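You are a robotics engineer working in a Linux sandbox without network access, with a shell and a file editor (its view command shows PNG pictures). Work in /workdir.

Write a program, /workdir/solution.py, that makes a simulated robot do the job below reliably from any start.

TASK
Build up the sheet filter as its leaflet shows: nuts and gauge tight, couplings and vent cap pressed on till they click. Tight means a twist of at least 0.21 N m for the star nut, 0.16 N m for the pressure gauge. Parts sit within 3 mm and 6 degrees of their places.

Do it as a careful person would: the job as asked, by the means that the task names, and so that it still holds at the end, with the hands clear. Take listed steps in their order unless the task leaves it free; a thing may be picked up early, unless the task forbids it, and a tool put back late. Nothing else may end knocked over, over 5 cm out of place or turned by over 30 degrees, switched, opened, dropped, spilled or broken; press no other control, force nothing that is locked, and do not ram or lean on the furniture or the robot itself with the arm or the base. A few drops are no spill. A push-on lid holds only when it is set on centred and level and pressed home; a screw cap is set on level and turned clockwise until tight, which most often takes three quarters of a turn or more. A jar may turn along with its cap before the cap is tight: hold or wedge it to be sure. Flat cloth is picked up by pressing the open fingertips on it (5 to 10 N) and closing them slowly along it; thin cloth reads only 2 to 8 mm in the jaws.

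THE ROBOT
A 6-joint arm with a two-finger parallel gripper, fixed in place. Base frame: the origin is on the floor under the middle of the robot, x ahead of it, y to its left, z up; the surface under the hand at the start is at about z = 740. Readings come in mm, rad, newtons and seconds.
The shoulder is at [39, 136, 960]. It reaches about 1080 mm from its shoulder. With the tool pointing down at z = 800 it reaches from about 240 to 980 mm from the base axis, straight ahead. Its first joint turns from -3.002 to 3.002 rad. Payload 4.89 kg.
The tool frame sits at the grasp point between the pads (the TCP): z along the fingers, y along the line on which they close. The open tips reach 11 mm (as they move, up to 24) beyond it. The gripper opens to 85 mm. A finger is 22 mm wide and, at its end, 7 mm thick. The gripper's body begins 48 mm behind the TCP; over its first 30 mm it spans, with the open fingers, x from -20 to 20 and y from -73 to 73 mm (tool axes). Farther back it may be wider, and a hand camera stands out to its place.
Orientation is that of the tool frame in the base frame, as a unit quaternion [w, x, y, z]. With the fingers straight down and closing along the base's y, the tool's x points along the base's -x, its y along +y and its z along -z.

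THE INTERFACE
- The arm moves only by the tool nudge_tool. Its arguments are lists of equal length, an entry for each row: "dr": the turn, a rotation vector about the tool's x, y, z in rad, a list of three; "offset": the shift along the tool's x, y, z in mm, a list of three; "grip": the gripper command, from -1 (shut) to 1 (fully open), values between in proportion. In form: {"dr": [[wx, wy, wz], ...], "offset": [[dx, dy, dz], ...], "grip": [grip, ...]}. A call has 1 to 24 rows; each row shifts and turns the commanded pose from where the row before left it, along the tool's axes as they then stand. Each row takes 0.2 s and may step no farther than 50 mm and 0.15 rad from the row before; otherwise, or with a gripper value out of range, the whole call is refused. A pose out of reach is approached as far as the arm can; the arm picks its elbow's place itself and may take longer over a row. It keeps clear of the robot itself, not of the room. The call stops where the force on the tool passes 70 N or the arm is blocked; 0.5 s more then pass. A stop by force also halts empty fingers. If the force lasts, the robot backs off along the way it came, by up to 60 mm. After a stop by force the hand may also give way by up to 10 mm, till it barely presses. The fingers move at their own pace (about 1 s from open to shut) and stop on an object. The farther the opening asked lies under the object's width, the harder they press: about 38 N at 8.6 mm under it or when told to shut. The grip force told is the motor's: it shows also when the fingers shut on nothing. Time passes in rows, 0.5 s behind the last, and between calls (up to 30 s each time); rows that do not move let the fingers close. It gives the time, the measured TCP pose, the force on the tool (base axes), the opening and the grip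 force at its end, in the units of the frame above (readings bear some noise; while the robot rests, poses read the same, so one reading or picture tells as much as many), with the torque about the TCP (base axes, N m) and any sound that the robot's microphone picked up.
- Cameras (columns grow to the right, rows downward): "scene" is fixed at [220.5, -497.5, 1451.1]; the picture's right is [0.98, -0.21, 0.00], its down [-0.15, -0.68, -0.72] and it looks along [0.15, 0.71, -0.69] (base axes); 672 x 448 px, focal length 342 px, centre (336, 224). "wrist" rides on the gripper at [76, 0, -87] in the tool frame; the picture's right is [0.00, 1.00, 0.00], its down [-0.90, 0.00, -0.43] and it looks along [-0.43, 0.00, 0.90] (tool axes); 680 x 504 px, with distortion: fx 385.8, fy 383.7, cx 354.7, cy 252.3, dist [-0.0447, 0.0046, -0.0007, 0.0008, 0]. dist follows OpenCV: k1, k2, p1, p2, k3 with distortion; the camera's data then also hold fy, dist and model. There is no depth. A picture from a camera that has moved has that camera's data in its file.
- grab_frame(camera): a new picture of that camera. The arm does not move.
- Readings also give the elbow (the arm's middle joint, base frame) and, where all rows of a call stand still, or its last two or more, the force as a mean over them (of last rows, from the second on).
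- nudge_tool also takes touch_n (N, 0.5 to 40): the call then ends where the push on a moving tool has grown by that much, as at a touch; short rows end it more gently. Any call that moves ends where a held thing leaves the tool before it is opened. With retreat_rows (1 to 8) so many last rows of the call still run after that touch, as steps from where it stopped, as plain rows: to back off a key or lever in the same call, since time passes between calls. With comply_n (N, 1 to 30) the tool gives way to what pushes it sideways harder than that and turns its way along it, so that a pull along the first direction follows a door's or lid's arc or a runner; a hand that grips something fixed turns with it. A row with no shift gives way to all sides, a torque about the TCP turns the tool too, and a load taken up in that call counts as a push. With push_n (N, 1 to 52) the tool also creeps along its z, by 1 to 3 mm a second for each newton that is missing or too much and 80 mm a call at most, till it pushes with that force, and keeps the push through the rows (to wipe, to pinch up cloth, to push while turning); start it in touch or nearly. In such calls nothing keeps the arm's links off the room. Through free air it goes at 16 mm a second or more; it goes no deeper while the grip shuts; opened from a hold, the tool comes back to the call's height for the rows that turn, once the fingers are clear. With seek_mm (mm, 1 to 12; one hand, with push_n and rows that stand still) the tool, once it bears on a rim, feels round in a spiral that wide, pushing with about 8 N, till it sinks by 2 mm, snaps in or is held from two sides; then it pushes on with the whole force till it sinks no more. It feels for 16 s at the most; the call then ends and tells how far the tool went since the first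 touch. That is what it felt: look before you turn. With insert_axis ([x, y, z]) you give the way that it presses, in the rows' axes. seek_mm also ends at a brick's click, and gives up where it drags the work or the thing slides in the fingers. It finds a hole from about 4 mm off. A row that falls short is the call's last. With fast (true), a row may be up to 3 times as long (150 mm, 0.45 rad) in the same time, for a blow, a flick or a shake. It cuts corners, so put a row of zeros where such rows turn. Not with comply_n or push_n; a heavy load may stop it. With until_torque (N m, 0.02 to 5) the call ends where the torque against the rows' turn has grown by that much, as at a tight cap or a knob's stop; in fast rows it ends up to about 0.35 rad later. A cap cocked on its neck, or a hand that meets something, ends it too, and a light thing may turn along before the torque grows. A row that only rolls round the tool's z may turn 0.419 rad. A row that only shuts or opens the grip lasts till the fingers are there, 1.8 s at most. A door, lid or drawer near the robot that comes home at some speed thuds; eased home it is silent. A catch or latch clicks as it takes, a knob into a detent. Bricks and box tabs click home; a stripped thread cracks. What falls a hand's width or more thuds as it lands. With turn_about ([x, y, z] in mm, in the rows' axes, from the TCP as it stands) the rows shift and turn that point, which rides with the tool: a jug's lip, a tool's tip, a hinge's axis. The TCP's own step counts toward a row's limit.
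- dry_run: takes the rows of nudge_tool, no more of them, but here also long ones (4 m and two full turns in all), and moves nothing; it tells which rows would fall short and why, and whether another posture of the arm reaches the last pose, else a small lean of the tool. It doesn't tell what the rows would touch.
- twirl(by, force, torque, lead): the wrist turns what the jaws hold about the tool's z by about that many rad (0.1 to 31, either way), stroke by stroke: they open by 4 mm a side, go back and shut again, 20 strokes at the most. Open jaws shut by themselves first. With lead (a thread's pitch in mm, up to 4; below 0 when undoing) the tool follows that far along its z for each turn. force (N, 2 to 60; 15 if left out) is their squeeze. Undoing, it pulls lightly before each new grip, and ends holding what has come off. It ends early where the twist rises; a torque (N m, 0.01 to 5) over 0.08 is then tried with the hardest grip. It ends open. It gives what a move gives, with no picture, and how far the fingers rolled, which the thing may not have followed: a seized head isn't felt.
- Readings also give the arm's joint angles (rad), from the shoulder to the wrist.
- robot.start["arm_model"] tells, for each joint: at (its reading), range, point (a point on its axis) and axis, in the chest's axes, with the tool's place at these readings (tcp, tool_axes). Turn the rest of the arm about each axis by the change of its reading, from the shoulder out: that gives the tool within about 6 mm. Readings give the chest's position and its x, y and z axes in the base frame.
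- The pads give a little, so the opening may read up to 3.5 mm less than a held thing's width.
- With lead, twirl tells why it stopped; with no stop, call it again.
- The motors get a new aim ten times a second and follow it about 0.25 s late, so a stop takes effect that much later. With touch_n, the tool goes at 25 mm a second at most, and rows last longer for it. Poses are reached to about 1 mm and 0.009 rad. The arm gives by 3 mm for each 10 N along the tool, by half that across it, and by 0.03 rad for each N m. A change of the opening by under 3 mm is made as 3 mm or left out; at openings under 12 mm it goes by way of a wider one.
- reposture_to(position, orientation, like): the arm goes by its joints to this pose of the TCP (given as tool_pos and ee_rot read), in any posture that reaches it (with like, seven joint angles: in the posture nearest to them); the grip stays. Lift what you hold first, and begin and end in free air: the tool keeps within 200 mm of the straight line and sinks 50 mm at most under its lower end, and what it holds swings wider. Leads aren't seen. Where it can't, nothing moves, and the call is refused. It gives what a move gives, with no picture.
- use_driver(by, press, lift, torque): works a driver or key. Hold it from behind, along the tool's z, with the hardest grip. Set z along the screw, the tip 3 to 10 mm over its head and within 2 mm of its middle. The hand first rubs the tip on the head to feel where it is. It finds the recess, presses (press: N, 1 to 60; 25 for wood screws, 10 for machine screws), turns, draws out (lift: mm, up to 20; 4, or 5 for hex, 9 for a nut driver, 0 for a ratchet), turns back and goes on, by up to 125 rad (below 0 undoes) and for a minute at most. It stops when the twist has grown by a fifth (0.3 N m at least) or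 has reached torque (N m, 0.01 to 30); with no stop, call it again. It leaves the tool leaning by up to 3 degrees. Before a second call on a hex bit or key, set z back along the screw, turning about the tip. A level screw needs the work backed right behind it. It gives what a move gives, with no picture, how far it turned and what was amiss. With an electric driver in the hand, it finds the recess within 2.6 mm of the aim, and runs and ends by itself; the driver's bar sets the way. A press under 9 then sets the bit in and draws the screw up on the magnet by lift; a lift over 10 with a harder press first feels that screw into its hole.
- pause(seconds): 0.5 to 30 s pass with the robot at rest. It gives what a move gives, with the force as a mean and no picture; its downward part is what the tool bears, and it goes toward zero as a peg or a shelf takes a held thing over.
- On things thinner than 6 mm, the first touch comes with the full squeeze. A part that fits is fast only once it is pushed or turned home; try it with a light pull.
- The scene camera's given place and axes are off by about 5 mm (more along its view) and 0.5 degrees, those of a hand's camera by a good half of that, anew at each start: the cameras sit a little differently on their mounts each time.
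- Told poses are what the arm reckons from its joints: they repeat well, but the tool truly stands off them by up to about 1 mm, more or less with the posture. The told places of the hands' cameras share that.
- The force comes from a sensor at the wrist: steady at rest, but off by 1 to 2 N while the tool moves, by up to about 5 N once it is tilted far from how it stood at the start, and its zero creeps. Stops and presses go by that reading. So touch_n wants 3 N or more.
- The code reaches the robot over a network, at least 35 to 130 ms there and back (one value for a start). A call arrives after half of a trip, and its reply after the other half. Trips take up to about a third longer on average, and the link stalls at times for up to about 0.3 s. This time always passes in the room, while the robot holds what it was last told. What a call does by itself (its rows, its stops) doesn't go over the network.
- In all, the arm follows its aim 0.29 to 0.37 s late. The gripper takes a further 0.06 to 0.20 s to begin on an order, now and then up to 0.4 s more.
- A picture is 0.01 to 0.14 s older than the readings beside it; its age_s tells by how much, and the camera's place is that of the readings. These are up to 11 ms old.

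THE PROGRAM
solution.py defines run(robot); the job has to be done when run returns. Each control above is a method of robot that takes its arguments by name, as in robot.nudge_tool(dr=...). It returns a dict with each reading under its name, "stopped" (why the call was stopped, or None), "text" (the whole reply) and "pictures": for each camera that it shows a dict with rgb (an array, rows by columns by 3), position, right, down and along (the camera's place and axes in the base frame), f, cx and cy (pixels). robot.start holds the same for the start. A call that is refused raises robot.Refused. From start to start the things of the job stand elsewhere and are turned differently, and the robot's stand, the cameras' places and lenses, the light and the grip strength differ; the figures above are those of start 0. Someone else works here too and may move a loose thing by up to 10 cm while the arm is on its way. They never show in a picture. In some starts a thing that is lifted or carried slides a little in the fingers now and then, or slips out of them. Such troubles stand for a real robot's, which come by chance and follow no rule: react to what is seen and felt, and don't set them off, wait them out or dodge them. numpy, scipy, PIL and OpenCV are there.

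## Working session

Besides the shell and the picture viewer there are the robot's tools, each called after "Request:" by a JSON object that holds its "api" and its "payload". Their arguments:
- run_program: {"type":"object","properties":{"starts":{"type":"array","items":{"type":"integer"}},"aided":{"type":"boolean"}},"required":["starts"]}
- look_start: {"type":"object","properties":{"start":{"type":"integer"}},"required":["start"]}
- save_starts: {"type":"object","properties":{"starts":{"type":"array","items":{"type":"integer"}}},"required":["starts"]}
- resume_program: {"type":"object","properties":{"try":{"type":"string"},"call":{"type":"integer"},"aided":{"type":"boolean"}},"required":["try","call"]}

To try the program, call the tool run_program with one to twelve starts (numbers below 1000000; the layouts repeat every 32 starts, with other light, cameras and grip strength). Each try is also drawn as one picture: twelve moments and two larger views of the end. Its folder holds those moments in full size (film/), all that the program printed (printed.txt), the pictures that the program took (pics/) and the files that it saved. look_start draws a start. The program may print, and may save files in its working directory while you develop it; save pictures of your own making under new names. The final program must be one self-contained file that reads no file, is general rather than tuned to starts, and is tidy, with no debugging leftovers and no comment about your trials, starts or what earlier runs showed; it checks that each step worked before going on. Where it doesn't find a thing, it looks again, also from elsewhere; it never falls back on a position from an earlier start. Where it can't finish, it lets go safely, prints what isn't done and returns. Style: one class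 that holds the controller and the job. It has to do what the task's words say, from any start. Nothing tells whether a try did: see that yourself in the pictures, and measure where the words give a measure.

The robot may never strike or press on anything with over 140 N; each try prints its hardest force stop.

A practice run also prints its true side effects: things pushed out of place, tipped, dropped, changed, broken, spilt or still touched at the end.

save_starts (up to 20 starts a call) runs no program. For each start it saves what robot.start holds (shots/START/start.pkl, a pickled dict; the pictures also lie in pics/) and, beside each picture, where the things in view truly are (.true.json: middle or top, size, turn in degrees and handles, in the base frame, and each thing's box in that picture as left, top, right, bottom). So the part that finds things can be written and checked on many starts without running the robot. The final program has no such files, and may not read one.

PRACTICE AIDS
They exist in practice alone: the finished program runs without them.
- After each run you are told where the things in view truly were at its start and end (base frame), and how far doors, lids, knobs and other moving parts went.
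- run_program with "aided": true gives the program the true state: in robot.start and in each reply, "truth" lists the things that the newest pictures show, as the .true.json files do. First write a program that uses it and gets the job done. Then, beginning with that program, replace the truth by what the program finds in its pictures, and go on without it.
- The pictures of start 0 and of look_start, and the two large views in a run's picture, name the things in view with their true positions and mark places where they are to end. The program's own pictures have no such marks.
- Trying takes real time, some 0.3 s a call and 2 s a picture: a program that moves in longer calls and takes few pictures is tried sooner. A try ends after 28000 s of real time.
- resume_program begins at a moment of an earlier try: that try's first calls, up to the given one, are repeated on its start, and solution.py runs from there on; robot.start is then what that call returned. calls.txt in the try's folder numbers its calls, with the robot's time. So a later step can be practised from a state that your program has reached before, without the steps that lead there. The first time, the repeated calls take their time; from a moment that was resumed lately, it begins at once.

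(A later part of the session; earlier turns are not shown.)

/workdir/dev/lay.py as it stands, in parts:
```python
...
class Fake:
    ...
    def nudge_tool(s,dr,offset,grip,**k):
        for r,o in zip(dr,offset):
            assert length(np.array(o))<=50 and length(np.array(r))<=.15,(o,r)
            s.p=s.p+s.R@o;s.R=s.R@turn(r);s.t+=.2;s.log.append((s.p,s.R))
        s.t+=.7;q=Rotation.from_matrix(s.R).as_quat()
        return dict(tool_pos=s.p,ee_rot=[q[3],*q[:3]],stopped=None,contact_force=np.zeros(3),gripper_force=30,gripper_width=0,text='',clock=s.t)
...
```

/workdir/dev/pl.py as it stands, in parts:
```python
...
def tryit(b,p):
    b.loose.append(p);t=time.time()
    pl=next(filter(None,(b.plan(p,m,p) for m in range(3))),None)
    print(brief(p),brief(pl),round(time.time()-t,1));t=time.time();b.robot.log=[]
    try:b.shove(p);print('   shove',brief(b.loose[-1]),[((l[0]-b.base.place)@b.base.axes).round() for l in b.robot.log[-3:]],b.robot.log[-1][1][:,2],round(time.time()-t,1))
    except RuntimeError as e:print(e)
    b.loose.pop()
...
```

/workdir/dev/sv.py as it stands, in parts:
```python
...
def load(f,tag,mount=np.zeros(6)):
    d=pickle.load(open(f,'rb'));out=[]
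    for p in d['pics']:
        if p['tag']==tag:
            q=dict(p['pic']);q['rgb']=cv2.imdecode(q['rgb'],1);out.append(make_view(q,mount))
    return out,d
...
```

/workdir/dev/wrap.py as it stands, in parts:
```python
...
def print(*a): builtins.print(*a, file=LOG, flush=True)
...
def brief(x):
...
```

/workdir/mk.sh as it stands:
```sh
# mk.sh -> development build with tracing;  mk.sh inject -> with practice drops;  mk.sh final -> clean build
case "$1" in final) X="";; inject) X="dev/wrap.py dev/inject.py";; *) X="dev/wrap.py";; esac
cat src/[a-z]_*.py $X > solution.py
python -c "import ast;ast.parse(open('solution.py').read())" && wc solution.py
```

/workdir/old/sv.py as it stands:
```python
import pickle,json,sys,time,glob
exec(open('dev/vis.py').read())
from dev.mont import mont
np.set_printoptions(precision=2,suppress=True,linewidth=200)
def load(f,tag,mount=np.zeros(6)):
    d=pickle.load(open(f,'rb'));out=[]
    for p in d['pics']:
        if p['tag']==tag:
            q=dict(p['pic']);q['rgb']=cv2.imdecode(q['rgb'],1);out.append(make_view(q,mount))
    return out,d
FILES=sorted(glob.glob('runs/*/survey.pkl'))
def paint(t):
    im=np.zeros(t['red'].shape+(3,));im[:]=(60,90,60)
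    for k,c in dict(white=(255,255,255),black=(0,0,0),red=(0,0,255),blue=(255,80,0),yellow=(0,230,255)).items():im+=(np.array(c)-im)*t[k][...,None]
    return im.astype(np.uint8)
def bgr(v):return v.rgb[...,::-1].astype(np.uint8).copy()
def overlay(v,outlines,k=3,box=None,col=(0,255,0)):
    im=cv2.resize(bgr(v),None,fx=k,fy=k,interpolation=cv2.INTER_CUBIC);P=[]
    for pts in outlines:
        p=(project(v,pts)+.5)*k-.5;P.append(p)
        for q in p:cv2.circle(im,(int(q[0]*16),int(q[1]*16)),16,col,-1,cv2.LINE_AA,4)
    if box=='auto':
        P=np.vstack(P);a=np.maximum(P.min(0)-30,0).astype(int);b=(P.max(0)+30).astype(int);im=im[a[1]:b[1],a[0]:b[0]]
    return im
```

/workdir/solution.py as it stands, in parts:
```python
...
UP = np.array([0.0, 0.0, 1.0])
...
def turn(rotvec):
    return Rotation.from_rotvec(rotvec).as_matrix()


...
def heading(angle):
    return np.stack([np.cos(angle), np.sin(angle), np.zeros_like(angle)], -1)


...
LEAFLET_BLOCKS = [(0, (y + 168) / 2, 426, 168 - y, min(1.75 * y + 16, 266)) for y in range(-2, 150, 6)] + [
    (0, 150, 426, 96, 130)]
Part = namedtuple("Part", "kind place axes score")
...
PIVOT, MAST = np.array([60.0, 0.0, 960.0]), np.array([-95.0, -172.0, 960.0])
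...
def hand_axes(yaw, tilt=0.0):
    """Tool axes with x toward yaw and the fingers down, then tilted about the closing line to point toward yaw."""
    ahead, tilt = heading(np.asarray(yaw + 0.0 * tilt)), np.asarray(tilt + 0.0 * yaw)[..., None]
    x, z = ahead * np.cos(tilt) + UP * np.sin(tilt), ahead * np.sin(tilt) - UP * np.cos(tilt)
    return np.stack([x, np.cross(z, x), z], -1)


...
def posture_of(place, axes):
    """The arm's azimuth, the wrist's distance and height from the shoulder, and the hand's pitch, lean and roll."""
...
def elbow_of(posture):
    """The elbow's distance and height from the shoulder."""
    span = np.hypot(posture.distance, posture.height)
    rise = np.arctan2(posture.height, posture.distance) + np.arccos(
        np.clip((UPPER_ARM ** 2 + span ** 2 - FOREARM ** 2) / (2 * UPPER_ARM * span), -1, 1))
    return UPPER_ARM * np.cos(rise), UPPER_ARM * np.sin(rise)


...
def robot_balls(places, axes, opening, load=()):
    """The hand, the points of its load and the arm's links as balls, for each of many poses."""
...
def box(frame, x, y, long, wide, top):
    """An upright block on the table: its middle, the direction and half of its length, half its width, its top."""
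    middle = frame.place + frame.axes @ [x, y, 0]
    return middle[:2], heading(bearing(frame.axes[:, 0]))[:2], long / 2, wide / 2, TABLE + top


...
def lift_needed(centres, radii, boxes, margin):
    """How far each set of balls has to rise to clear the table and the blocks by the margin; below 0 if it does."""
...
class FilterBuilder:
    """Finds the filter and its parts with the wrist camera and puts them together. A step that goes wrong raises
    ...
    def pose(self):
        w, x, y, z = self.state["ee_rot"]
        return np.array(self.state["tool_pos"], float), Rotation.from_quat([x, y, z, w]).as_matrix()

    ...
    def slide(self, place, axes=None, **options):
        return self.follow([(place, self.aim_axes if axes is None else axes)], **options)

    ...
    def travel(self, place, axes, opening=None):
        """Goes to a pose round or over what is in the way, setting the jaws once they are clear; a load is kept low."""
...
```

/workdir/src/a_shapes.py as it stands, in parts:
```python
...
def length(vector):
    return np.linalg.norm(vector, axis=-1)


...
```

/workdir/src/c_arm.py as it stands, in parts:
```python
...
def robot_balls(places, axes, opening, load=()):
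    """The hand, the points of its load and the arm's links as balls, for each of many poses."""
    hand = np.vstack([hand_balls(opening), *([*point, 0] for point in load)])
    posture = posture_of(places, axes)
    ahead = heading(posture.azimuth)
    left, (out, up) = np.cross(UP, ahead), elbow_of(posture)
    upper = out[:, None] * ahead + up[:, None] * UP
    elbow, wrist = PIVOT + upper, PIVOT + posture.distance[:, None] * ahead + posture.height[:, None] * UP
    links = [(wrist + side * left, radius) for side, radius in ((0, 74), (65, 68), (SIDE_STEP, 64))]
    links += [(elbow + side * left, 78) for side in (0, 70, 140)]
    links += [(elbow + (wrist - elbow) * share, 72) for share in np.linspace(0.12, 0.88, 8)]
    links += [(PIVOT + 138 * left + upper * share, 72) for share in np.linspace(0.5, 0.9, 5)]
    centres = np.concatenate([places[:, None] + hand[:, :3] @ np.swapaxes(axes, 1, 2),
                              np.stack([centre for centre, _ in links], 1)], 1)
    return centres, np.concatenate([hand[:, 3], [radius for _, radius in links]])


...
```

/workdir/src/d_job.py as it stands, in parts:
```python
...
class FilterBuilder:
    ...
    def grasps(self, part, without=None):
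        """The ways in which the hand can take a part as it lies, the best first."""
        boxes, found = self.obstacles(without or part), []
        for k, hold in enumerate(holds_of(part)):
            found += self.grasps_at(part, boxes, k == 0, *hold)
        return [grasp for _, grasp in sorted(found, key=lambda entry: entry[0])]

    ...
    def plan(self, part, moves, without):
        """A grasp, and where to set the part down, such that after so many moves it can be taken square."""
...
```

```bash
cd /workdir && export OMP_NUM_THREADS=1 OPENBLAS_NUM_THREADS=1 && cp old/solution_034.py solution.py && cat > dev/t.py <<'EOF'
from dev.pl import *
import re,ast
L=Part('l', np.array([351.4, -461.9, 740.]), turn(UP*np.pi/4), 1)
boxes=[box(L,*s) for s in LEAFLET_BLOCKS]
names=['w0','w65','w134','e0','e70','e140']+['f%d'%i for i in range(8)]+['u%d'%i for i in range(5)]
for l in open('runs/035_start29/printed.txt'):
    m=re.match(r'(\S+) (\S+) (\S+) (\[.*?\]) (\[\[.*?\]\]) (\[.*?\])',l)
    P_,A_,E=(np.array(ast.literal_eval(m.group(k))) for k in (4,5,6))
    c,r=robot_balls(P_[None],A_[None],6);c,r=c[0,-19:],r[-19:]
    lifts=np.array([lift_needed(c[k][None],r[k],boxes,0) for k in range(19)])
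    print(m.group(1),m.group(2),'elbow told',E,'model',c[3],c[4],c[5]);print('   lifts',{n:round(x,1) for n,x in zip(names,lifts) if x>-10})
    q=posture_of(P_,A_);out,up=elbow_of(q);ah=heading(q.azimuth);le=np.cross(UP,ah)
    for y in (146,152,158):
        for nm,a,b in (('upper',PIVOT+138*le,PIVOT+138*le+out*ah+up*UP),('fore',PIVOT+out*ah+up*UP,PIVOT+q.distance*ah+q.height*UP),('elb',PIVOT+out*ah+up*UP,PIVOT+138*le+out*ah+up*UP)):
            pts=(np.linspace(a,b,200)-L.place)@L.axes;d=np.hypot(pts[:,1]-y,pts[:,2]-265);print('   ',y,nm,round(d.min(),1),round(d.argmin()/199,2),end='')
        print()
EOF
python -m dev.t
```

```text
-57 40 elbow told [ 233.  -371.1 1073.1] model [ 226.8 -374.1 1073.5] [ 290.7 -345.6 1073.5] [ 354.7 -317.  1073.5]
   lifts {'e0': np.float64(10.5), 'e70': np.float64(7.2), 'e140': np.float64(-3.2), 'f0': np.float64(13.2), 'u2': np.float64(20.6), 'u3': np.float64(26.6), 'u4': np.float64(15.3)}Traceback (most recent call last):
  File "<frozen runpy>", line 203, in _run_module_as_main
  File "<frozen runpy>", line 88, in _run_code
  File "/workdir/dev/t.py", line 15, in <module>
    pts=(np.linspace(a,b,200)-L.place)@L.axes;d=np.hypot(pts[:,1]-y,pts[:,2]-265);print('   ',y,nm,round(d.min(),1),round(d.argmin()/199,2),end='')
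                                                                                  ~~~~~^^^^^^^^^^^^^^^^^^^^^^^^^^^^^^^^^^^^^^^^^^^^^^^^^^^^^^^^^^^^
TypeError: print() got an unexpected keyword argument 'end'
```

```bash
cd /workdir && export OMP_NUM_THREADS=1 OPENBLAS_NUM_THREADS=1 && sed -i 's/^import re,ast/import re,ast\nfrom builtins import print/; s/{n:round(x,1) for/{n:round(float(x),1) for/' dev/t.py && python -m dev.t; python - <<'EOF'
import pickle,numpy as np
st=pickle.load(open('/workdir/shots/29/start.pkl','rb'))
for j in st['arm_model']['joints'] if 'joints' in st['arm_model'] else [st['arm_model']]: print(j)
EOF
```

```text
-57 40 elbow told [ 233.  -371.1 1073.1] model [ 226.8 -374.1 1073.5] [ 290.7 -345.6 1073.5] [ 354.7 -317.  1073.5]
   lifts {'e0': 10.5, 'e70': 7.2, 'e140': -3.2, 'f0': 13.2, 'u2': 20.6, 'u3': 26.6, 'u4': 15.3}
    146 upper 52.8 0.84    146 fore 61.0 0.09    146 elb 68.5 0.09
    152 upper 51.1 0.83    152 fore 63.4 0.07    152 elb 68.5 0.0
    158 upper 49.4 0.81    158 fore 65.8 0.06    158 elb 68.9 0.0
-62 40 elbow told [ 200.9 -386.  1068.1] model [ 194.4 -388.3 1068.7] [ 260.5 -365.4 1068.7] [ 326.7 -342.5 1068.7]
   lifts {'e0': 15.3, 'e70': 13.7, 'e140': 2.7, 'f0': 22.4, 'f1': 15.8, 'u2': 25.6, 'u3': 30.5, 'u4': 19.7}
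    146 upper 48.9 0.84    146 fore 51.7 0.12    146 elb 63.7 0.28
    152 upper 47.2 0.83    152 fore 54.1 0.1    152 elb 63.7 0.19
    158 upper 45.5 0.81    158 fore 56.5 0.09    158 elb 63.7 0.09
-69 40 elbow told [ 152.  -397.9 1077. ] model [ 144.5 -399.4 1078.4] [ 213.  -384.9 1078.4] [ 281.4 -370.4 1078.4]
   lifts {'e0': 2.3, 'e70': 5.6, 'e140': -1.0, 'f0': 18.1, 'f1': 30.3, 'f2': 26.2, 'u2': 15.1, 'u3': 21.6, 'u4': 11.5}
    146 upper 59.3 0.85    146 fore 45.2 0.22    146 elb 73.4 0.59
    152 upper 57.3 0.84    152 fore 47.9 0.2    152 elb 73.4 0.51
    158 upper 55.4 0.82    158 fore 50.7 0.19    158 elb 73.4 0.43
-57 25 elbow told [ 237.1 -371.8 1066.9] model [ 229.9 -374.3 1067.7] [ 293.7 -345.4 1067.7] [ 357.4 -316.5 1067.7]
   lifts {'e0': 16.3, 'e70': 12.5, 'e140': 1.6, 'f0': 8.7, 'u2': 25.4, 'u3': 31.3, 'u4': 20.3}
    146 upper 47.8 0.84    146 fore 60.6 0.05    146 elb 62.7 0.04
    152 upper 46.2 0.83    152 fore 62.0 0.03    152 elb 62.9 0.0
    158 upper 44.6 0.81    158 fore 63.4 0.01    158 elb 63.6 0.0
{'at': [-1.17705, 0.08063, 0.0, 1.61862, 1.69925, 1.57062, -1.1767], 'range': [[-2.96706, 2.96706], [-1.65806, 1.95477], [0.0, 0.0], [0.03491, 2.86234], [-1.15192, 4.76475], [-2.96706, 2.96706], [-3.05433, 3.05433]], 'point': [[60.0, 0.0, 0.0], [187.4, 53.0, 0.0], [187.4, 53.0, 0.0], [79.6, -28.9, 423.6], [228.8, -387.9, 373.4], [346.1, -339.2, 373.4], [384.4, -431.5, 273.4]], 'axis': [[0.0, 0.0, 1.0], [0.9234, 0.3837, 0.0], [0.0, 0.0, 0.0], [0.9234, 0.3837, 0.0], [-0.9234, -0.3837, 0.0], [-0.3837, 0.9234, 0.0001], [0.0001, 0.0002, -1.0]], 'slides': [False, False, False, False, False, False, False], 'tcp': [384.4, -431.5, 131.3], 'tool_axes': [[-1.0, 0.0003, -0.0001], [0.0003, 1.0, 0.0002], [0.0001, 0.0002, -1.0]]}
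```

```bash
cd /workdir && cat src/[a-z]_*.py > solution.py && cat >> solution.py <<'EOF'


def run(robot):
    b = FilterBuilder(robot)
    b.leaflet = Part('l', np.array([351.4, -461.9, 740.]), turn(UP*np.pi/4), 1)
    b.base = Part('base', np.array([533.7, -534.1, 740.]), turn(UP*np.pi/4), 1)
    b.slide(np.array([*b.aim[:2], max(b.aim[2], 1075.)]))
    f = open('probe.txt', 'w')
    for az, tilt in ((-57, 40), (-62, 40), (-69, 40), (-74, 40), (-57, 25)):
        a = np.radians(az); ax = hand_axes(a, np.radians(tilt))
        def at(r): return np.array([*(PIVOT + r*heading(a))[:2], 800.])
        b.travel(at(900), ax, 6)
        b.slide(at(960), step=8); b.slide(at(960)); b.slide(at(960))
        z0 = b.pose()[0][2]
        for r in range(962, 1040, 2):
            o = robot.nudge_tool(dr=[[0, 0, 0]], offset=[(ax.T @ (2*heading(a))).tolist()], grip=[-0.86]); b.state = o
            P, A = b.pose()
            print(az, tilt, r, np.round(P, 2).tolist(), np.round(A, 4).tolist(), o['elbow'], (o['stopped'] or '')[:90], file=f, flush=True)
            if o['stopped'] or P[2] - z0 > 1.5: break
        b.aim, b.aim_axes = b.pose()
        b.slide(at(900))
EOF
```

```text
(no output)
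```

Request:
{"api": "run_program", "payload": {"starts": [29]}}

```text
start 29: the program ran to its end; ended at 158 s after 145 calls; force stops 0; side effects: none; picture: runs/036_start29/film.png
truly, at the start (base frame, mm): filter sheet middle [477.0, -760.0, 754.0], turned 45.0 degrees; filter plate middle [768.0, -664.0, 746.0], turned 171.0 degrees; filter sheet middle [419.0, -702.0, 754.0], turned 45.0 degrees; filter plate middle [798.0, -480.0, 746.0], turned 55.0 degrees; filter sheet middle [361.0, -644.0, 754.0], turned 45.0 degrees; filter plate middle [684.0, -437.0, 746.0], turned 10.0 degrees; filter sheet middle [303.0, -586.0, 754.0], turned 45.0 degrees; pressure cover middle [590.0, -295.0, 752.0], turned 44.0 degrees; thrust collar middle [560.0, -136.0, 744.0], turned -124.0 degrees; star nut middle [475.0, -421.0, 750.0], turned -49.0 degrees; star nut middle [688.0, -297.0, 750.0], turned -121.0 degrees; pressure gauge middle [159.0, -718.0, 755.0], turned 92.0 degrees; hose coupling middle [218.0, -657.0, 750.0], turned -142.0 degrees; hose coupling middle [606.0, -850.0, 750.0], turned 145.0 degrees; vent cap middle [265.0, -785.0, 749.0], turned 171.0 degrees; filter leaflet middle [288.0, -383.0, 873.0], turned 45.0 degrees
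truly, at the end (base frame, mm): filter sheet middle [477.0, -760.0, 754.0], turned 45.0 degrees; filter plate middle [768.0, -664.0, 746.0], turned 171.0 degrees; filter sheet middle [419.0, -702.0, 754.0], turned 45.0 degrees; filter plate middle [798.0, -480.0, 746.0], turned 55.0 degrees; filter sheet middle [361.0, -644.0, 754.0], turned 45.0 degrees; filter plate middle [684.0, -437.0, 746.0], turned 10.0 degrees; filter sheet middle [303.0, -586.0, 754.0], turned 45.0 degrees; star nut middle [475.0, -421.0, 750.0], turned -49.0 degrees; pressure gauge middle [159.0, -718.0, 755.0], turned 92.0 degrees; hose coupling middle [218.0, -657.0, 750.0], turned -142.0 degrees; hose coupling middle [606.0, -850.0, 750.0], turned 145.0 degrees; vent cap middle [265.0, -785.0, 749.0], turned 171.0 degrees; sheet rest middle [390.0, -673.0, 746.0], turned 45.0 degrees
```

```bash
cd /workdir && export OMP_NUM_THREADS=1 OPENBLAS_NUM_THREADS=1 && cp old/solution_034.py solution.py && cat > dev/t.py <<'EOF'
from dev.pl import *
import re,ast,itertools
from builtins import print
L=Part('l', np.array([351.4, -461.9, 740.]), turn(UP*np.pi/4), 1)
boxes=[box(L,*s) for s in LEAFLET_BLOCKS]
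rows=[re.match(r'(\S+) (\S+) (\S+) (\[.*?\]) (\[\[.*?\]\]) (\[.*?\])',l) for l in open('runs/036_start29/probe.txt')]
for key,g in itertools.groupby(rows,lambda m:m.group(1,2)):
  print(key)
  for m in list(g)[-5:]:
    P_,A_,E=(np.array(ast.literal_eval(m.group(k))) for k in (4,5,6))
    c,r=robot_balls(P_[None],A_[None],6);c,r=c[0,-19:],r[-19:]
    lifts=np.array([lift_needed(c[k][None],r[k],boxes,0) for k in range(19)])
    q=posture_of(P_,A_);out,up=elbow_of(q);ah=heading(q.azimuth);le=np.cross(UP,ah);ds=[]
    for nm,a,b in (('upper',PIVOT+138*le,PIVOT+138*le+out*ah+up*UP),('fore',PIVOT+out*ah+up*UP,PIVOT+q.distance*ah+q.height*UP),('elb',PIVOT+out*ah+up*UP,PIVOT+138*le+out*ah+up*UP)):
        pts=(np.linspace(a,b,200)-L.place)@L.axes;d=np.hypot(pts[:,1]-150,pts[:,2]-265);ds.append(round(float(d.min()),1))
    print('  ',m.group(3),'z',P_[2],'dist',ds,'lift e/f/u',np.array([lifts[3:6].max(),lifts[6:14].max(),lifts[14:].max()]))
EOF
python -m dev.t
```

```text
('-57', '40')
   1008 z 799.9 dist [59.8, 68.7, 78.0] lift e/f/u [ 1.   7.  18.7]
   1010 z 800.1 dist [57.7, 67.1, 75.5] lift e/f/u [ 3.5  8.7 20.8]
   1012 z 799.4 dist [54.5, 64.6, 71.8] lift e/f/u [ 7.2 11.4 23.9]
   1014 z 800.3 dist [52.6, 63.0, 69.6] lift e/f/u [ 9.4 13.  25.7]
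   1016 z 802.3 dist [50.8, 61.7, 67.4] lift e/f/u [11.6 14.2 27.5]
('-62', '40')
   1006 z 799.4 dist [62.5, 63.5, 80.8] lift e/f/u [-267.8   10.9   16.3]
   1008 z 798.2 dist [59.5, 61.3, 77.3] lift e/f/u [ 1.7 12.7 19.2]
   1010 z 798.3 dist [57.2, 59.7, 74.6] lift e/f/u [ 4.4 14.5 21.4]
   1012 z 799.1 dist [55.2, 58.3, 72.3] lift e/f/u [ 6.7 16.3 23.4]
   1014 z 801.5 dist [53.3, 57.1, 70.1] lift e/f/u [ 8.9 17.9 25.2]
('-69', '40')
   1000 z 798.3 dist [68.9, 52.6, 86.1] lift e/f/u [-273.1   24.8   10.8]
   1002 z 798.5 dist [68.0, 52.3, 85.1] lift e/f/u [-272.1   24.8   11.6]
   1004 z 798.7 dist [65.6, 51.0, 82.2] lift e/f/u [-269.2   25.5   14.1]
   1006 z 800.6 dist [63.7, 50.2, 80.0] lift e/f/u [-267.    26.3   16. ]
   1008 z 801.6 dist [62.3, 49.6, 78.4] lift e/f/u [ 0.6 27.1 17.3]
('-74', '40')
   996 z 799.3 dist [76.9, 42.1, 91.9] lift e/f/u [-278.9   37.3    3.4]
   998 z 799.2 dist [75.7, 41.5, 90.5] lift e/f/u [-277.5   37.5    4.7]
   1000 z 799.4 dist [73.4, 40.7, 87.9] lift e/f/u [-274.9   38.2    7. ]
   1002 z 800.7 dist [71.3, 39.9, 85.6] lift e/f/u [-272.6   39.3    9.1]
   1004 z 803.1 dist [70.1, 40.0, 84.1] lift e/f/u [-271.1   39.4   10.3]
('-57', '25')
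   986 z 800.4 dist [61.3, 75.5, 79.7] lift e/f/u [-266.7   -2.8   17.3]
   988 z 799.7 dist [58.0, 72.3, 75.8] lift e/f/u [ 3.2  0.1 20.5]
   990 z 800.0 dist [55.0, 69.5, 72.4] lift e/f/u [ 6.6  2.5 23.4]
   992 z 800.5 dist [53.5, 68.1, 70.6] lift e/f/u [ 8.4  3.7 24.8]
   994 z 802.9 dist [50.6, 65.4, 67.3] lift e/f/u [11.7  5.8 27.6]
```

```bash
cd /workdir && export OMP_NUM_THREADS=1 OPENBLAS_NUM_THREADS=1 && cat > dev/t.py <<'EOF'
from dev.ed import *
sub(C,'(elbow + side * left, 78)','(elbow + side * left, 70)')
sub(C,'(elbow + (wrist - elbow) * share, 72)','(elbow + (wrist - elbow) * share, 63)')
sub(C,'(PIVOT + 138 * left + upper * share, 72) for share in np.linspace(0.5, 0.9, 5)','(PIVOT + 138 * left + upper * share, 59) for share in np.linspace(0.5, 0.92, 7)')
EOF
python -m dev.t && sh mk.sh final && head -5 dev/sv.py && cat > dev/t.py <<'EOF'
from dev.pl import *
b=mk('028_start29',29,14);b.loose=[]
for pl,z in (([623.2,-864.5,750.3],[-77,64,0]),([624,-862.6,750.3],[-82,57,0]),([625.5,-861.8,750.3],[-87,50,0])):
    p=P('blue coupling',pl,z,0)
    tryit(b,p)
    b.loose=[p]
    g=b.grasps(p);print(len(g),[brief(x) for x in g[:5]])
    pl=next(filter(None,(b.plan(p,m,p) for m in range(3))),None)
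    if pl: print(pl[1][0],pl[1][1][:,2], length((pl[1][0]-PIVOT)[:2]))
    b.loose=[]
EOF
python -m dev.t
```

```text
 1417  9899 77065 solution.py
import pickle,json,sys,time,glob,os
for f in sorted(glob.glob('src/[a-z]_*.py')):exec(compile(open(f).read(),f,'exec'))
from dev.mont import mont
np.set_printoptions(precision=2,suppress=True,linewidth=200)
def load(f,tag,mount=np.zeros(6)):
<blue coupling [ 623.2 -864.5  750.3] z[-77  64   0] yaw50 s1.00> [<G [ 582.5 -830.7  767.7] z[ 44 -37 -82] o20 d5.7 p55 sq0> [[ 315.9 -741.1  792.9] M]] 2.3
the blue coupling is out of the hand's reach
48 ['<G [ 582.5 -830.7  767.7] z[ 44 -37 -82] o20 d5.7 p55 sq0>', '<G [ 579.4 -828.1  767.7] z[ 44 -37 -82] o20 d3.4 p55 sq0>', '<G [ 582.5 -830.7  767.7] z[ 44 -37 -82] o20 d5.7 p-55 sq0>', '<G [ 579.4 -828.1  767.7] z[ 44 -37 -82] o20 d3.4 p-55 sq0>', '<G [ 582.5 -830.7  767.7] z[ 44 -37 -82] o13 d5.7 p55 sq0>']
[ 315.9 -741.1  792.9] [-0.8  0.  -0.6] 784.0570090884654
<blue coupling [ 624.  -862.6  750.3] z[-82  57   0] yaw55 s1.00> [<G [ 577.2 -830.1  767.7] z[ 47 -33 -82] o20 d3.4 p55 sq0> [[ 315.9 -741.1  796.9] M]] 2.2
the blue coupling is out of the hand's reach
40 ['<G [ 577.2 -830.1  767.7] z[ 47 -33 -82] o20 d3.4 p55 sq0>', '<G [ 577.2 -830.1  767.7] z[ 47 -33 -82] o20 d3.4 p-55 sq0>', '<G [ 580.5 -832.4  770. ] z[ 47 -33 -82] o20 d3.8 p55 sq0>', '<G [ 580.5 -832.4  770. ] z[ 47 -33 -82] o20 d3.8 p-55 sq0>', '<G [ 577.2 -830.1  767.7] z[ 47 -33 -82] o13 d3.4 p55 sq0>']
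[ 315.9 -741.1  796.9] [-0.8  0.  -0.6] 784.0570090884652
<blue coupling [ 625.5 -861.8  750.3] z[-87  50   0] yaw60 s1.00> [<G [ 581.  -833.1  770.1] z[ 43 -41 -81] o20 d3.6 p55 sq0> [[ 318.5 -741.9  792.9] M]] 2.3
the blue coupling is out of the hand's reach
16 ['<G [ 581.  -833.1  770.1] z[ 43 -41 -81] o20 d3.6 p55 sq0>', '<G [ 581.  -833.1  770.1] z[ 43 -41 -81] o20 d3.6 p-55 sq0>', '<G [ 584.4 -835.1  770.1] z[ 43 -41 -81] o20 d4.7 p55 sq0>', '<G [ 584.4 -835.1  770.1] z[ 43 -41 -81] o20 d4.7 p-55 sq0>', '<G [ 582.2 -833.6  770.9] z[ 36 -38 -85] o20 d3.3 p60 sq0>']
[ 318.5 -741.9  792.9] [-0.8  0.  -0.6] 785.6366988946271
```

```bash
cd /workdir && sh mk.sh
```

```text
 1491 10373 81577 solution.py
```

Request:
{"api": "run_program", "payload": {"starts": [61,93,65,67,68,73,74,76,77]}}

```text
start 61: the program ran to its end; ended at 1484 s after 553 calls; force stops 0; side effects: none; picture: runs/037_start61/film.png
truly, at the start (base frame, mm): filter sheet middle [477.0, -760.0, 754.0], turned 45.0 degrees; filter plate middle [768.0, -664.0, 746.0], turned 171.0 degrees; filter sheet middle [419.0, -702.0, 754.0], turned 45.0 degrees; filter plate middle [798.0, -480.0, 746.0], turned 55.0 degrees; filter sheet middle [361.0, -644.0, 754.0], turned 45.0 degrees; filter plate middle [684.0, -437.0, 746.0], turned 10.0 degrees; filter sheet middle [303.0, -586.0, 754.0], turned 45.0 degrees; pressure cover middle [590.0, -295.0, 752.0], turned 44.0 degrees; thrust collar middle [742.0, -186.0, 744.0], turned 30.0 degrees; thrust collar middle [560.0, -136.0, 744.0], turned -124.0 degrees; star nut middle [475.0, -421.0, 750.0], turned -49.0 degrees; star nut middle [688.0, -297.0, 750.0], turned -121.0 degrees; pressure gauge middle [159.0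, -718.0, 755.0], turned 92.0 degrees; hose coupling middle [218.0, -657.0, 750.0], turned -142.0 degrees; hose coupling middle [606.0, -850.0, 750.0], turned 145.0 degrees; vent cap middle [265.0, -785.0, 749.0], turned 171.0 degrees
truly, at the end (base frame, mm): filter plate middle [533.0, -534.0, 820.0], turned 45.0 degrees; filter sheet middle [533.0, -534.0, 780.0], turned 45.0 degrees; filter plate middle [534.0, -534.0, 804.0], turned 45.0 degrees; filter plate middle [534.0, -533.0, 788.0], turned -135.0 degrees; filter sheet middle [534.0, -535.0, 796.0], turned 45.0 degrees; pressure cover middle [534.0, -535.0, 842.0], turned -135.0 degrees; thrust collar middle [571.0, -497.0, 848.0], turned -113.0 degrees; star nut middle [571.0, -497.0, 863.0], turned -35.0 degrees; star nut middle [497.0, -571.0, 863.0], turned -159.0 degrees; pressure gauge middle [586.0, -586.0, 785.0], turned 148.0 degrees; hose coupling middle [544.0, -629.0, 792.0], turned 57.0 degrees; hose coupling middle [629.0, -544.0, 792.0], turned 15.0 degrees; vent cap middle [534.0, -535.0, 853.0], turned 117.0 degrees; sheet rest middle [390.0, -673.0, 746.0], turned 45.0 degrees; filter leaflet middle [286.0, -376.0, 873.0], turned 46.0 degrees
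fitted 16

start 93: the program ran to its end; ended at 1569 s after 603 calls; force stops 0; side effects: none; picture: runs/037_start93/film.png
truly, at the start (base frame, mm): filter sheet middle [477.0, -760.0, 754.0], turned 45.0 degrees; filter plate middle [768.0, -664.0, 746.0], turned 171.0 degrees; filter sheet middle [419.0, -702.0, 754.0], turned 45.0 degrees; filter plate middle [798.0, -481.0, 746.0], turned 55.0 degrees; filter sheet middle [361.0, -644.0, 754.0], turned 45.0 degrees; filter plate middle [684.0, -437.0, 746.0], turned 10.0 degrees; filter sheet middle [303.0, -586.0, 754.0], turned 45.0 degrees; pressure cover middle [589.0, -296.0, 752.0], turned 44.0 degrees; thrust collar middle [742.0, -186.0, 744.0], turned 30.0 degrees; thrust collar middle [560.0, -136.0, 744.0], turned -124.0 degrees; star nut middle [475.0, -421.0, 750.0], turned -49.0 degrees; star nut middle [688.0, -297.0, 750.0], turned -121.0 degrees; pressure gauge middle [159.0, -718.0, 755.0], turned 92.0 degrees; hose coupling middle [218.0, -657.0, 750.0], turned -142.0 degrees; hose coupling middle [606.0, -850.0, 750.0], turned 145.0 degrees; vent cap middle [265.0, -785.0, 749.0], turned 170.0 degrees
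truly, at the end (base frame, mm): filter plate middle [534.0, -535.0, 820.0], turned 45.0 degrees; filter plate middle [534.0, -534.0, 804.0], turned 45.0 degrees; pressure cover middle [533.0, -534.0, 842.0], turned -135.0 degrees; thrust collar middle [570.0, -497.0, 848.0], turned -113.0 degrees; star nut middle [571.0, -497.0, 863.0], turned -101.0 degrees; star nut middle [497.0, -571.0, 863.0], turned -159.0 degrees; pressure gauge middle [586.0, -586.0, 785.0], turned 143.0 degrees; hose coupling middle [544.0, -629.0, 792.0], turned 56.0 degrees; hose coupling middle [629.0, -544.0, 792.0], turned 5.0 degrees; vent cap middle [533.0, -534.0, 853.0], turned 112.0 degrees; sheet rest middle [390.0, -673.0, 746.0], turned 45.0 degrees; filter leaflet middle [285.0, -374.0, 873.0], turned 47.0 degrees
fitted 16

start 65: the program ran to its end; ended at 1535 s after 568 calls; force stops 0; side effects: none; picture: runs/037_start65/film.png
truly, at the start (base frame, mm): filter sheet middle [345.0, 542.0, 754.0], turned -48.0 degrees; filter plate middle [595.0, 215.0, 746.0], turned 176.0 degrees; filter sheet middle [406.0, 596.0, 754.0], turned -48.0 degrees; filter plate middle [694.0, 290.0, 746.0], turned -46.0 degrees; filter sheet middle [466.0, 651.0, 754.0], turned -48.0 degrees; filter plate middle [797.0, 351.0, 746.0], turned -40.0 degrees; filter sheet middle [527.0, 706.0, 754.0], turned -48.0 degrees; pressure cover middle [866.0, 421.0, 752.0], turned -43.0 degrees; thrust collar middle [861.0, 236.0, 744.0], turned -143.0 degrees; thrust collar middle [700.0, 559.0, 744.0], turned 56.0 degrees; star nut middle [820.0, 160.0, 750.0], turned -71.0 degrees; star nut middle [939.0, 316.0, 750.0], turned -39.0 degrees; pressure gauge middle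 [345.0, 723.0, 755.0], turned 126.0 degrees; hose coupling middle [602.0, 624.0, 750.0], turned -60.0 degrees; hose coupling middle [466.0, 435.0, 750.0], turned 2.0 degrees; vent cap middle [583.0, 733.0, 749.0], turned -123.0 degrees
truly, at the end (base frame, mm): filter sheet middle [633.0, 492.0, 828.0], turned 135.0 degrees; filter plate middle [633.0, 492.0, 820.0], turned 135.0 degrees; filter sheet middle [633.0, 491.0, 780.0], turned 135.0 degrees; filter plate middle [633.0, 491.0, 804.0], turned -45.0 degrees; filter sheet middle [633.0, 492.0, 796.0], turned 135.0 degrees; filter plate middle [632.0, 492.0, 788.0], turned -45.0 degrees; filter sheet middle [633.0, 492.0, 812.0], turned 135.0 degrees; pressure cover middle [633.0, 492.0, 842.0], turned -45.0 degrees; thrust collar middle [596.0, 529.0, 848.0], turned 158.0 degrees; thrust collar middle [670.0, 455.0, 848.0], turned 12.0 degrees; star nut middle [596.0, 528.0, 863.0], turned -68.0 degrees; star nut middle [670.0, 455.0, 863.0], turned -75.0 degrees; pressure gauge middle [581.0, 439.0, 785.0], turned 91.0 degrees; hose coupling middle [539.0, 482.0, 792.0], turned 163.0 degrees; hose coupling middle [624.0, 398.0, 793.0], turned -157.0 degrees; vent cap middle [633.0, 492.0, 853.0], turned 143.0 degrees
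fitted 16

start 67: the program ran to its end; ended at 1408 s after 515 calls; force stops 0; side effects: none; picture: runs/037_start67/film.png
truly, at the start (base frame, mm): filter sheet middle [527.0, 418.0, 754.0], turned -41.0 degrees; filter plate middle [959.0, 64.0, 746.0], turned -119.0 degrees; filter sheet middle [582.0, 479.0, 754.0], turned -41.0 degrees; filter plate middle [923.0, 211.0, 746.0], turned -171.0 degrees; filter sheet middle [636.0, 541.0, 754.0], turned -41.0 degrees; filter plate middle [739.0, 65.0, 746.0], turned -121.0 degrees; filter sheet middle [690.0, 602.0, 754.0], turned -41.0 degrees; pressure cover middle [993.0, 306.0, 752.0], turned -52.0 degrees; thrust collar middle [1021.0, 168.0, 744.0], turned 117.0 degrees; thrust collar middle [871.0, 99.0, 744.0], turned -98.0 degrees; star nut middle [846.0, 413.0, 750.0], turned -87.0 degrees; star nut middle [1098.0, 219.0, 750.0], turned 166.0 degrees; pressure gauge middle [492.0, 262.0, 755.0], turned -93.0 degrees; hose coupling middle [654.0, 197.0, 750.0], turned 46.0 degrees; hose coupling middle [772.0, 536.0, 750.0], turned 82.0 degrees; vent cap middle [642.0, 404.0, 749.0], turned 119.0 degrees
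truly, at the end (base frame, mm): filter sheet middle [775.0, 350.0, 828.0], turned -45.0 degrees; filter plate middle [774.0, 350.0, 820.0], turned 135.0 degrees; filter sheet middle [775.0, 351.0, 796.0], turned -45.0 degrees; filter plate middle [774.0, 351.0, 804.0], turned 135.0 degrees; filter sheet middle [774.0, 351.0, 812.0], turned -45.0 degrees; filter plate middle [774.0, 350.0, 788.0], turned 135.0 degrees; filter sheet middle [775.0, 350.0, 780.0], turned -45.0 degrees; pressure cover middle [775.0, 350.0, 842.0], turned -45.0 degrees; thrust collar middle [738.0, 386.0, 848.0], turned 68.0 degrees; thrust collar middle [811.0, 313.0, 848.0], turned -145.0 degrees; star nut middle [811.0, 313.0, 863.0], turned 175.0 degrees; star nut middle [738.0, 387.0, 863.0], turned 166.0 degrees; pressure gauge middle [722.0, 298.0, 785.0], turned -58.0 degrees; hose coupling middle [680.0, 340.0, 792.0], turned -113.0 degrees; hose coupling middle [765.0, 255.0, 792.0], turned -90.0 degrees; vent cap middle [775.0, 350.0, 853.0], turned 55.0 degrees
fitted 16

start 68: the program ran to its end; ended at 1356 s after 521 calls; force stops 0; side effects: none; picture: runs/037_start68/film.png
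truly, at the start (base frame, mm): filter sheet middle [513.0, 442.0, 754.0], turned -45.0 degrees; filter plate middle [880.0, 241.0, 746.0], turned -139.0 degrees; filter sheet middle [571.0, 500.0, 754.0], turned -45.0 degrees; filter plate middle [551.0, 226.0, 746.0], turned -104.0 degrees; filter sheet middle [629.0, 558.0, 754.0], turned -45.0 degrees; filter plate middle [806.0, 9.0, 746.0], turned -171.0 degrees; filter sheet middle [687.0, 616.0, 754.0], turned -45.0 degrees; pressure cover middle [846.0, 418.0, 752.0], turned -23.0 degrees; thrust collar middle [685.0, 176.0, 744.0], turned 121.0 degrees; thrust collar middle [991.0, 157.0, 744.0], turned 136.0 degrees; star nut middle [1067.0, 284.0, 750.0], turned -99.0 degrees; star nut middle [888.0, 82.0, 750.0], turned -139.0 degrees; pressure gauge middle [696.0, 728.0, 755.0], turned -149.0 degrees; hose coupling middle [410.0, 512.0, 750.0], turned 157.0 degrees; hose coupling middle [511.0, 599.0, 750.0], turned 150.0 degrees; sheet rest middle [600.0, 529.0, 746.0], turned -45.0 degrees
truly, at the end (base frame, mm): filter sheet middle [740.0, 385.0, 812.0], turned -45.0 degrees; filter plate middle [739.0, 386.0, 788.0], turned 135.0 degrees; filter sheet middle [739.0, 386.0, 796.0], turned -45.0 degrees; filter plate middle [739.0, 386.0, 804.0], turned 135.0 degrees; filter sheet middle [739.0, 385.0, 780.0], turned -45.0 degrees; filter plate middle [739.0, 386.0, 820.0], turned 135.0 degrees; filter sheet middle [740.0, 385.0, 828.0], turned -45.0 degrees; pressure cover middle [739.0, 386.0, 842.0], turned -45.0 degrees; thrust collar middle [775.0, 349.0, 848.0], turned 66.0 degrees; thrust collar middle [702.0, 423.0, 848.0], turned 92.0 degrees; star nut middle [702.0, 422.0, 863.0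], turned -175.0 degrees; star nut middle [776.0, 349.0, 863.0], turned -157.0 degrees; pressure gauge middle [687.0, 333.0, 785.0], turned -127.0 degrees; hose coupling middle [645.0, 376.0, 792.0], turned -55.0 degrees; hose coupling middle [729.0, 291.0, 792.0], turned -71.0 degrees; vent cap middle [739.0, 386.0, 853.0], turned 38.0 degrees
fitted 16

start 73: the program ran to its end; ended at 1388 s after 505 calls; force stops 0; side effects: none; picture: runs/037_start73/film.png
truly, at the start (base frame, mm): filter sheet middle [350.0, 399.0, 754.0], turned -49.0 degrees; filter plate middle [662.0, 395.0, 746.0], turned -40.0 degrees; filter sheet middle [412.0, 453.0, 754.0], turned -49.0 degrees; filter plate middle [705.0, -92.0, 746.0], turned -47.0 degrees; filter sheet middle [474.0, 506.0, 754.0], turned -49.0 degrees; filter plate middle [466.0, 34.0, 746.0], turned 54.0 degrees; filter sheet middle [536.0, 560.0, 754.0], turned -49.0 degrees; pressure cover middle [791.0, 265.0, 752.0], turned -14.0 degrees; thrust collar middle [937.0, 225.0, 744.0], turned 94.0 degrees; thrust collar middle [809.0, 24.0, 744.0], turned -129.0 degrees; star nut middle [649.0, 77.0, 750.0], turned -4.0 degrees; star nut middle [859.0, 109.0, 750.0], turned 121.0 degrees; pressure gauge middle [427.0, 200.0, 755.0], turned 117.0 degrees; hose coupling middle [357.0, 268.0, 750.0], turned 124.0 degrees; hose coupling middle [479.0, 739.0, 750.0], turned 178.0 degrees; vent cap middle [404.0, 699.0, 749.0], turned -53.0 degrees
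truly, at the end (base frame, mm): filter sheet middle [598.0, 314.0, 780.0], turned -45.0 degrees; filter plate middle [598.0, 315.0, 788.0], turned -45.0 degrees; filter sheet middle [598.0, 314.0, 828.0], turned -45.0 degrees; filter plate middle [598.0, 315.0, 804.0], turned -45.0 degrees; filter sheet middle [598.0, 315.0, 812.0], turned -45.0 degrees; filter plate middle [598.0, 315.0, 820.0], turned 135.0 degrees; filter sheet middle [598.0, 315.0, 796.0], turned -45.0 degrees; pressure cover middle [598.0, 314.0, 842.0], turned -45.0 degrees; thrust collar middle [634.0, 277.0, 848.0], turned 38.0 degrees; thrust collar middle [561.0, 352.0, 848.0], turned -157.0 degrees; star nut middle [561.0, 351.0, 863.0], turned -10.0 degrees; star nut middle [634.0, 278.0, 863.0], turned 113.0 degrees; pressure gauge middle [545.0, 262.0, 785.0], turned 162.0 degrees; hose coupling middle [505.0, 305.0, 793.0], turned -66.0 degrees; hose coupling middle [588.0, 220.0, 792.0], turned -38.0 degrees; vent cap middle [598.0, 314.0, 853.0], turned 161.0 degrees
fitted 16

start 74: the program ran to its end; ended at 1322 s after 484 calls; force stops 0; side effects: none; picture: runs/037_start74/film.png
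truly, at the start (base frame, mm): filter sheet middle [399.0, 488.0, 754.0], turned -36.0 degrees; filter plate middle [470.0, 303.0, 746.0], turned -151.0 degrees; filter sheet middle [447.0, 554.0, 754.0], turned -36.0 degrees; filter plate middle [670.0, 80.0, 746.0], turned -96.0 degrees; filter sheet middle [496.0, 620.0, 754.0], turned -36.0 degrees; filter plate middle [715.0, 251.0, 746.0], turned 26.0 degrees; filter sheet middle [545.0, 686.0, 754.0], turned -36.0 degrees; pressure cover middle [714.0, 516.0, 752.0], turned 137.0 degrees; thrust collar middle [603.0, 216.0, 744.0], turned -52.0 degrees; star nut middle [832.0, 216.0, 750.0], turned -118.0 degrees; star nut middle [857.0, 384.0, 750.0], turned 84.0 degrees; pressure gauge middle [355.0, 425.0, 755.0], turned -3.0 degrees; hose coupling middle [288.0, 586.0, 750.0], turned -32.0 degrees; hose coupling middle [360.0, 631.0, 750.0], turned -134.0 degrees; vent cap middle [511.0, 469.0, 749.0], turned -40.0 degrees
truly, at the end (base frame, mm): filter sheet middle [633.0, 421.0, 828.0], turned -45.0 degrees; filter plate middle [632.0, 421.0, 788.0], turned 135.0 degrees; filter sheet middle [633.0, 421.0, 796.0], turned -45.0 degrees; filter plate middle [632.0, 421.0, 804.0], turned 135.0 degrees; filter sheet middle [633.0, 421.0, 780.0], turned -45.0 degrees; filter plate middle [633.0, 421.0, 820.0], turned -45.0 degrees; filter sheet middle [634.0, 420.0, 812.0], turned -45.0 degrees; pressure cover middle [633.0, 421.0, 842.0], turned 135.0 degrees; thrust collar middle [596.0, 457.0, 848.0], turned -179.0 degrees; thrust collar middle [670.0, 384.0, 848.0], turned -113.0 degrees; star nut middle [670.0, 384.0, 863.0], turned -136.0 degrees; star nut middle [596.0, 457.0, 863.0], turned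 41.0 degrees; pressure gauge middle [581.0, 368.0, 785.0], turned 9.0 degrees; hose coupling middle [538.0, 411.0, 792.0], turned 165.0 degrees; hose coupling middle [623.0, 326.0, 792.0], turned 7.0 degrees; vent cap middle [633.0, 421.0, 853.0], turned -115.0 degrees
fitted 16

start 76: the program ran to its end; ended at 1379 s after 519 calls; force stops 0; side effects: none; picture: runs/037_start76/film.png
truly, at the start (base frame, mm): filter sheet middle [269.0, 407.0, 754.0], turned -61.0 degrees; filter plate middle [677.0, 78.0, 746.0], turned 43.0 degrees; filter sheet middle [340.0, 447.0, 754.0], turned -61.0 degrees; filter plate middle [429.0, 220.0, 746.0], turned -42.0 degrees; filter sheet middle [411.0, 488.0, 754.0], turned -61.0 degrees; filter plate middle [905.0, 179.0, 746.0], turned -16.0 degrees; filter sheet middle [483.0, 528.0, 754.0], turned -61.0 degrees; pressure cover middle [747.0, 251.0, 752.0], turned -95.0 degrees; thrust collar middle [943.0, 334.0, 744.0], turned 21.0 degrees; thrust collar middle [388.0, 124.0, 744.0], turned -21.0 degrees; star nut middle [753.0, 35.0, 750.0], turned -128.0 degrees; star nut middle [723.0, 390.0, 750.0], turned -119.0 degrees; pressure gauge middle [216.0, 552.0, 755.0], turned 20.0 degrees; hose coupling middle [285.0, 568.0, 750.0], turned 123.0 degrees; hose coupling middle [493.0, 750.0, 750.0], turned 55.0 degrees; vent cap middle [327.0, 691.0, 749.0], turned -47.0 degrees
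truly, at the end (base frame, mm): filter sheet middle [563.0, 350.0, 812.0], turned 135.0 degrees; filter plate middle [562.0, 351.0, 788.0], turned -45.0 degrees; filter sheet middle [562.0, 350.0, 796.0], turned 135.0 degrees; filter plate middle [563.0, 351.0, 804.0], turned -45.0 degrees; filter sheet middle [562.0, 350.0, 780.0], turned 135.0 degrees; filter plate middle [562.0, 350.0, 820.0], turned -45.0 degrees; filter sheet middle [562.0, 351.0, 828.0], turned 135.0 degrees; pressure cover middle [562.0, 350.0, 842.0], turned 135.0 degrees; thrust collar middle [525.0, 387.0, 848.0], turned -23.0 degrees; thrust collar middle [599.0, 313.0, 848.0], turned -68.0 degrees; star nut middle [525.0, 387.0, 863.0], turned -149.0 degrees; star nut middle [599.0, 313.0, 863.0], turned -144.0 degrees; pressure gauge middle [510.0, 298.0, 785.0], turned 15.0 degrees; hose coupling middle [468.0, 340.0, 792.0], turned -105.0 degrees; hose coupling middle [553.0, 255.0, 792.0], turned -150.0 degrees; vent cap middle [562.0, 350.0, 853.0], turned 161.0 degrees
fitted 16

start 77: the program ran to its end; ended at 1400 s after 531 calls; force stops 0; side effects: none; picture: runs/037_start77/film.png
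truly, at the start (base frame, mm): filter sheet middle [228.0, 469.0, 754.0], turned -59.0 degrees; filter plate middle [465.0, 178.0, 746.0], turned 121.0 degrees; filter sheet middle [299.0, 512.0, 754.0], turned -59.0 degrees; filter plate middle [974.0, 309.0, 746.0], turned 59.0 degrees; filter sheet middle [369.0, 554.0, 754.0], turned -59.0 degrees; filter plate middle [552.0, 56.0, 746.0], turned -136.0 degrees; filter sheet middle [439.0, 597.0, 754.0], turned -59.0 degrees; pressure cover middle [820.0, 294.0, 752.0], turned -137.0 degrees; thrust collar middle [554.0, 195.0, 744.0], turned 10.0 degrees; thrust collar middle [662.0, 127.0, 744.0], turned 65.0 degrees; star nut middle [656.0, 294.0, 750.0], turned -107.0 degrees; star nut middle [746.0, 338.0, 750.0], turned -131.0 degrees; pressure gauge middle [116.0, 609.0, 755.0], turned -161.0 degrees; hose coupling middle [408.0, 767.0, 750.0], turned -120.0 degrees; hose coupling middle [612.0, 558.0, 750.0], turned 78.0 degrees; mash bag middle [828.0, 22.0, 766.0], turned -45.0 degrees
truly, at the end (base frame, mm): filter sheet middle [562.0, 421.0, 812.0], turned 135.0 degrees; filter plate middle [563.0, 420.0, 820.0], turned 135.0 degrees; filter sheet middle [562.0, 421.0, 780.0], turned 135.0 degrees; filter plate middle [562.0, 420.0, 804.0], turned -45.0 degrees; filter sheet middle [562.0, 420.0, 796.0], turned 135.0 degrees; filter plate middle [562.0, 422.0, 788.0], turned 135.0 degrees; filter sheet middle [563.0, 421.0, 828.0], turned 135.0 degrees; pressure cover middle [563.0, 421.0, 842.0], turned 135.0 degrees; thrust collar middle [525.0, 458.0, 848.0], turned -44.0 degrees; thrust collar middle [599.0, 383.0, 848.0], turned 21.0 degrees; star nut middle [525.0, 457.0, 863.0],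 turned -130.0 degrees; star nut middle [599.0, 384.0, 863.0], turned -129.0 degrees; pressure gauge middle [510.0, 368.0, 785.0], turned 163.0 degrees; hose coupling middle [468.0, 411.0, 792.0], turned -30.0 degrees; hose coupling middle [553.0, 326.0, 792.0], turned -22.0 degrees; vent cap middle [563.0, 421.0, 853.0], turned 175.0 degrees
fitted 16
```

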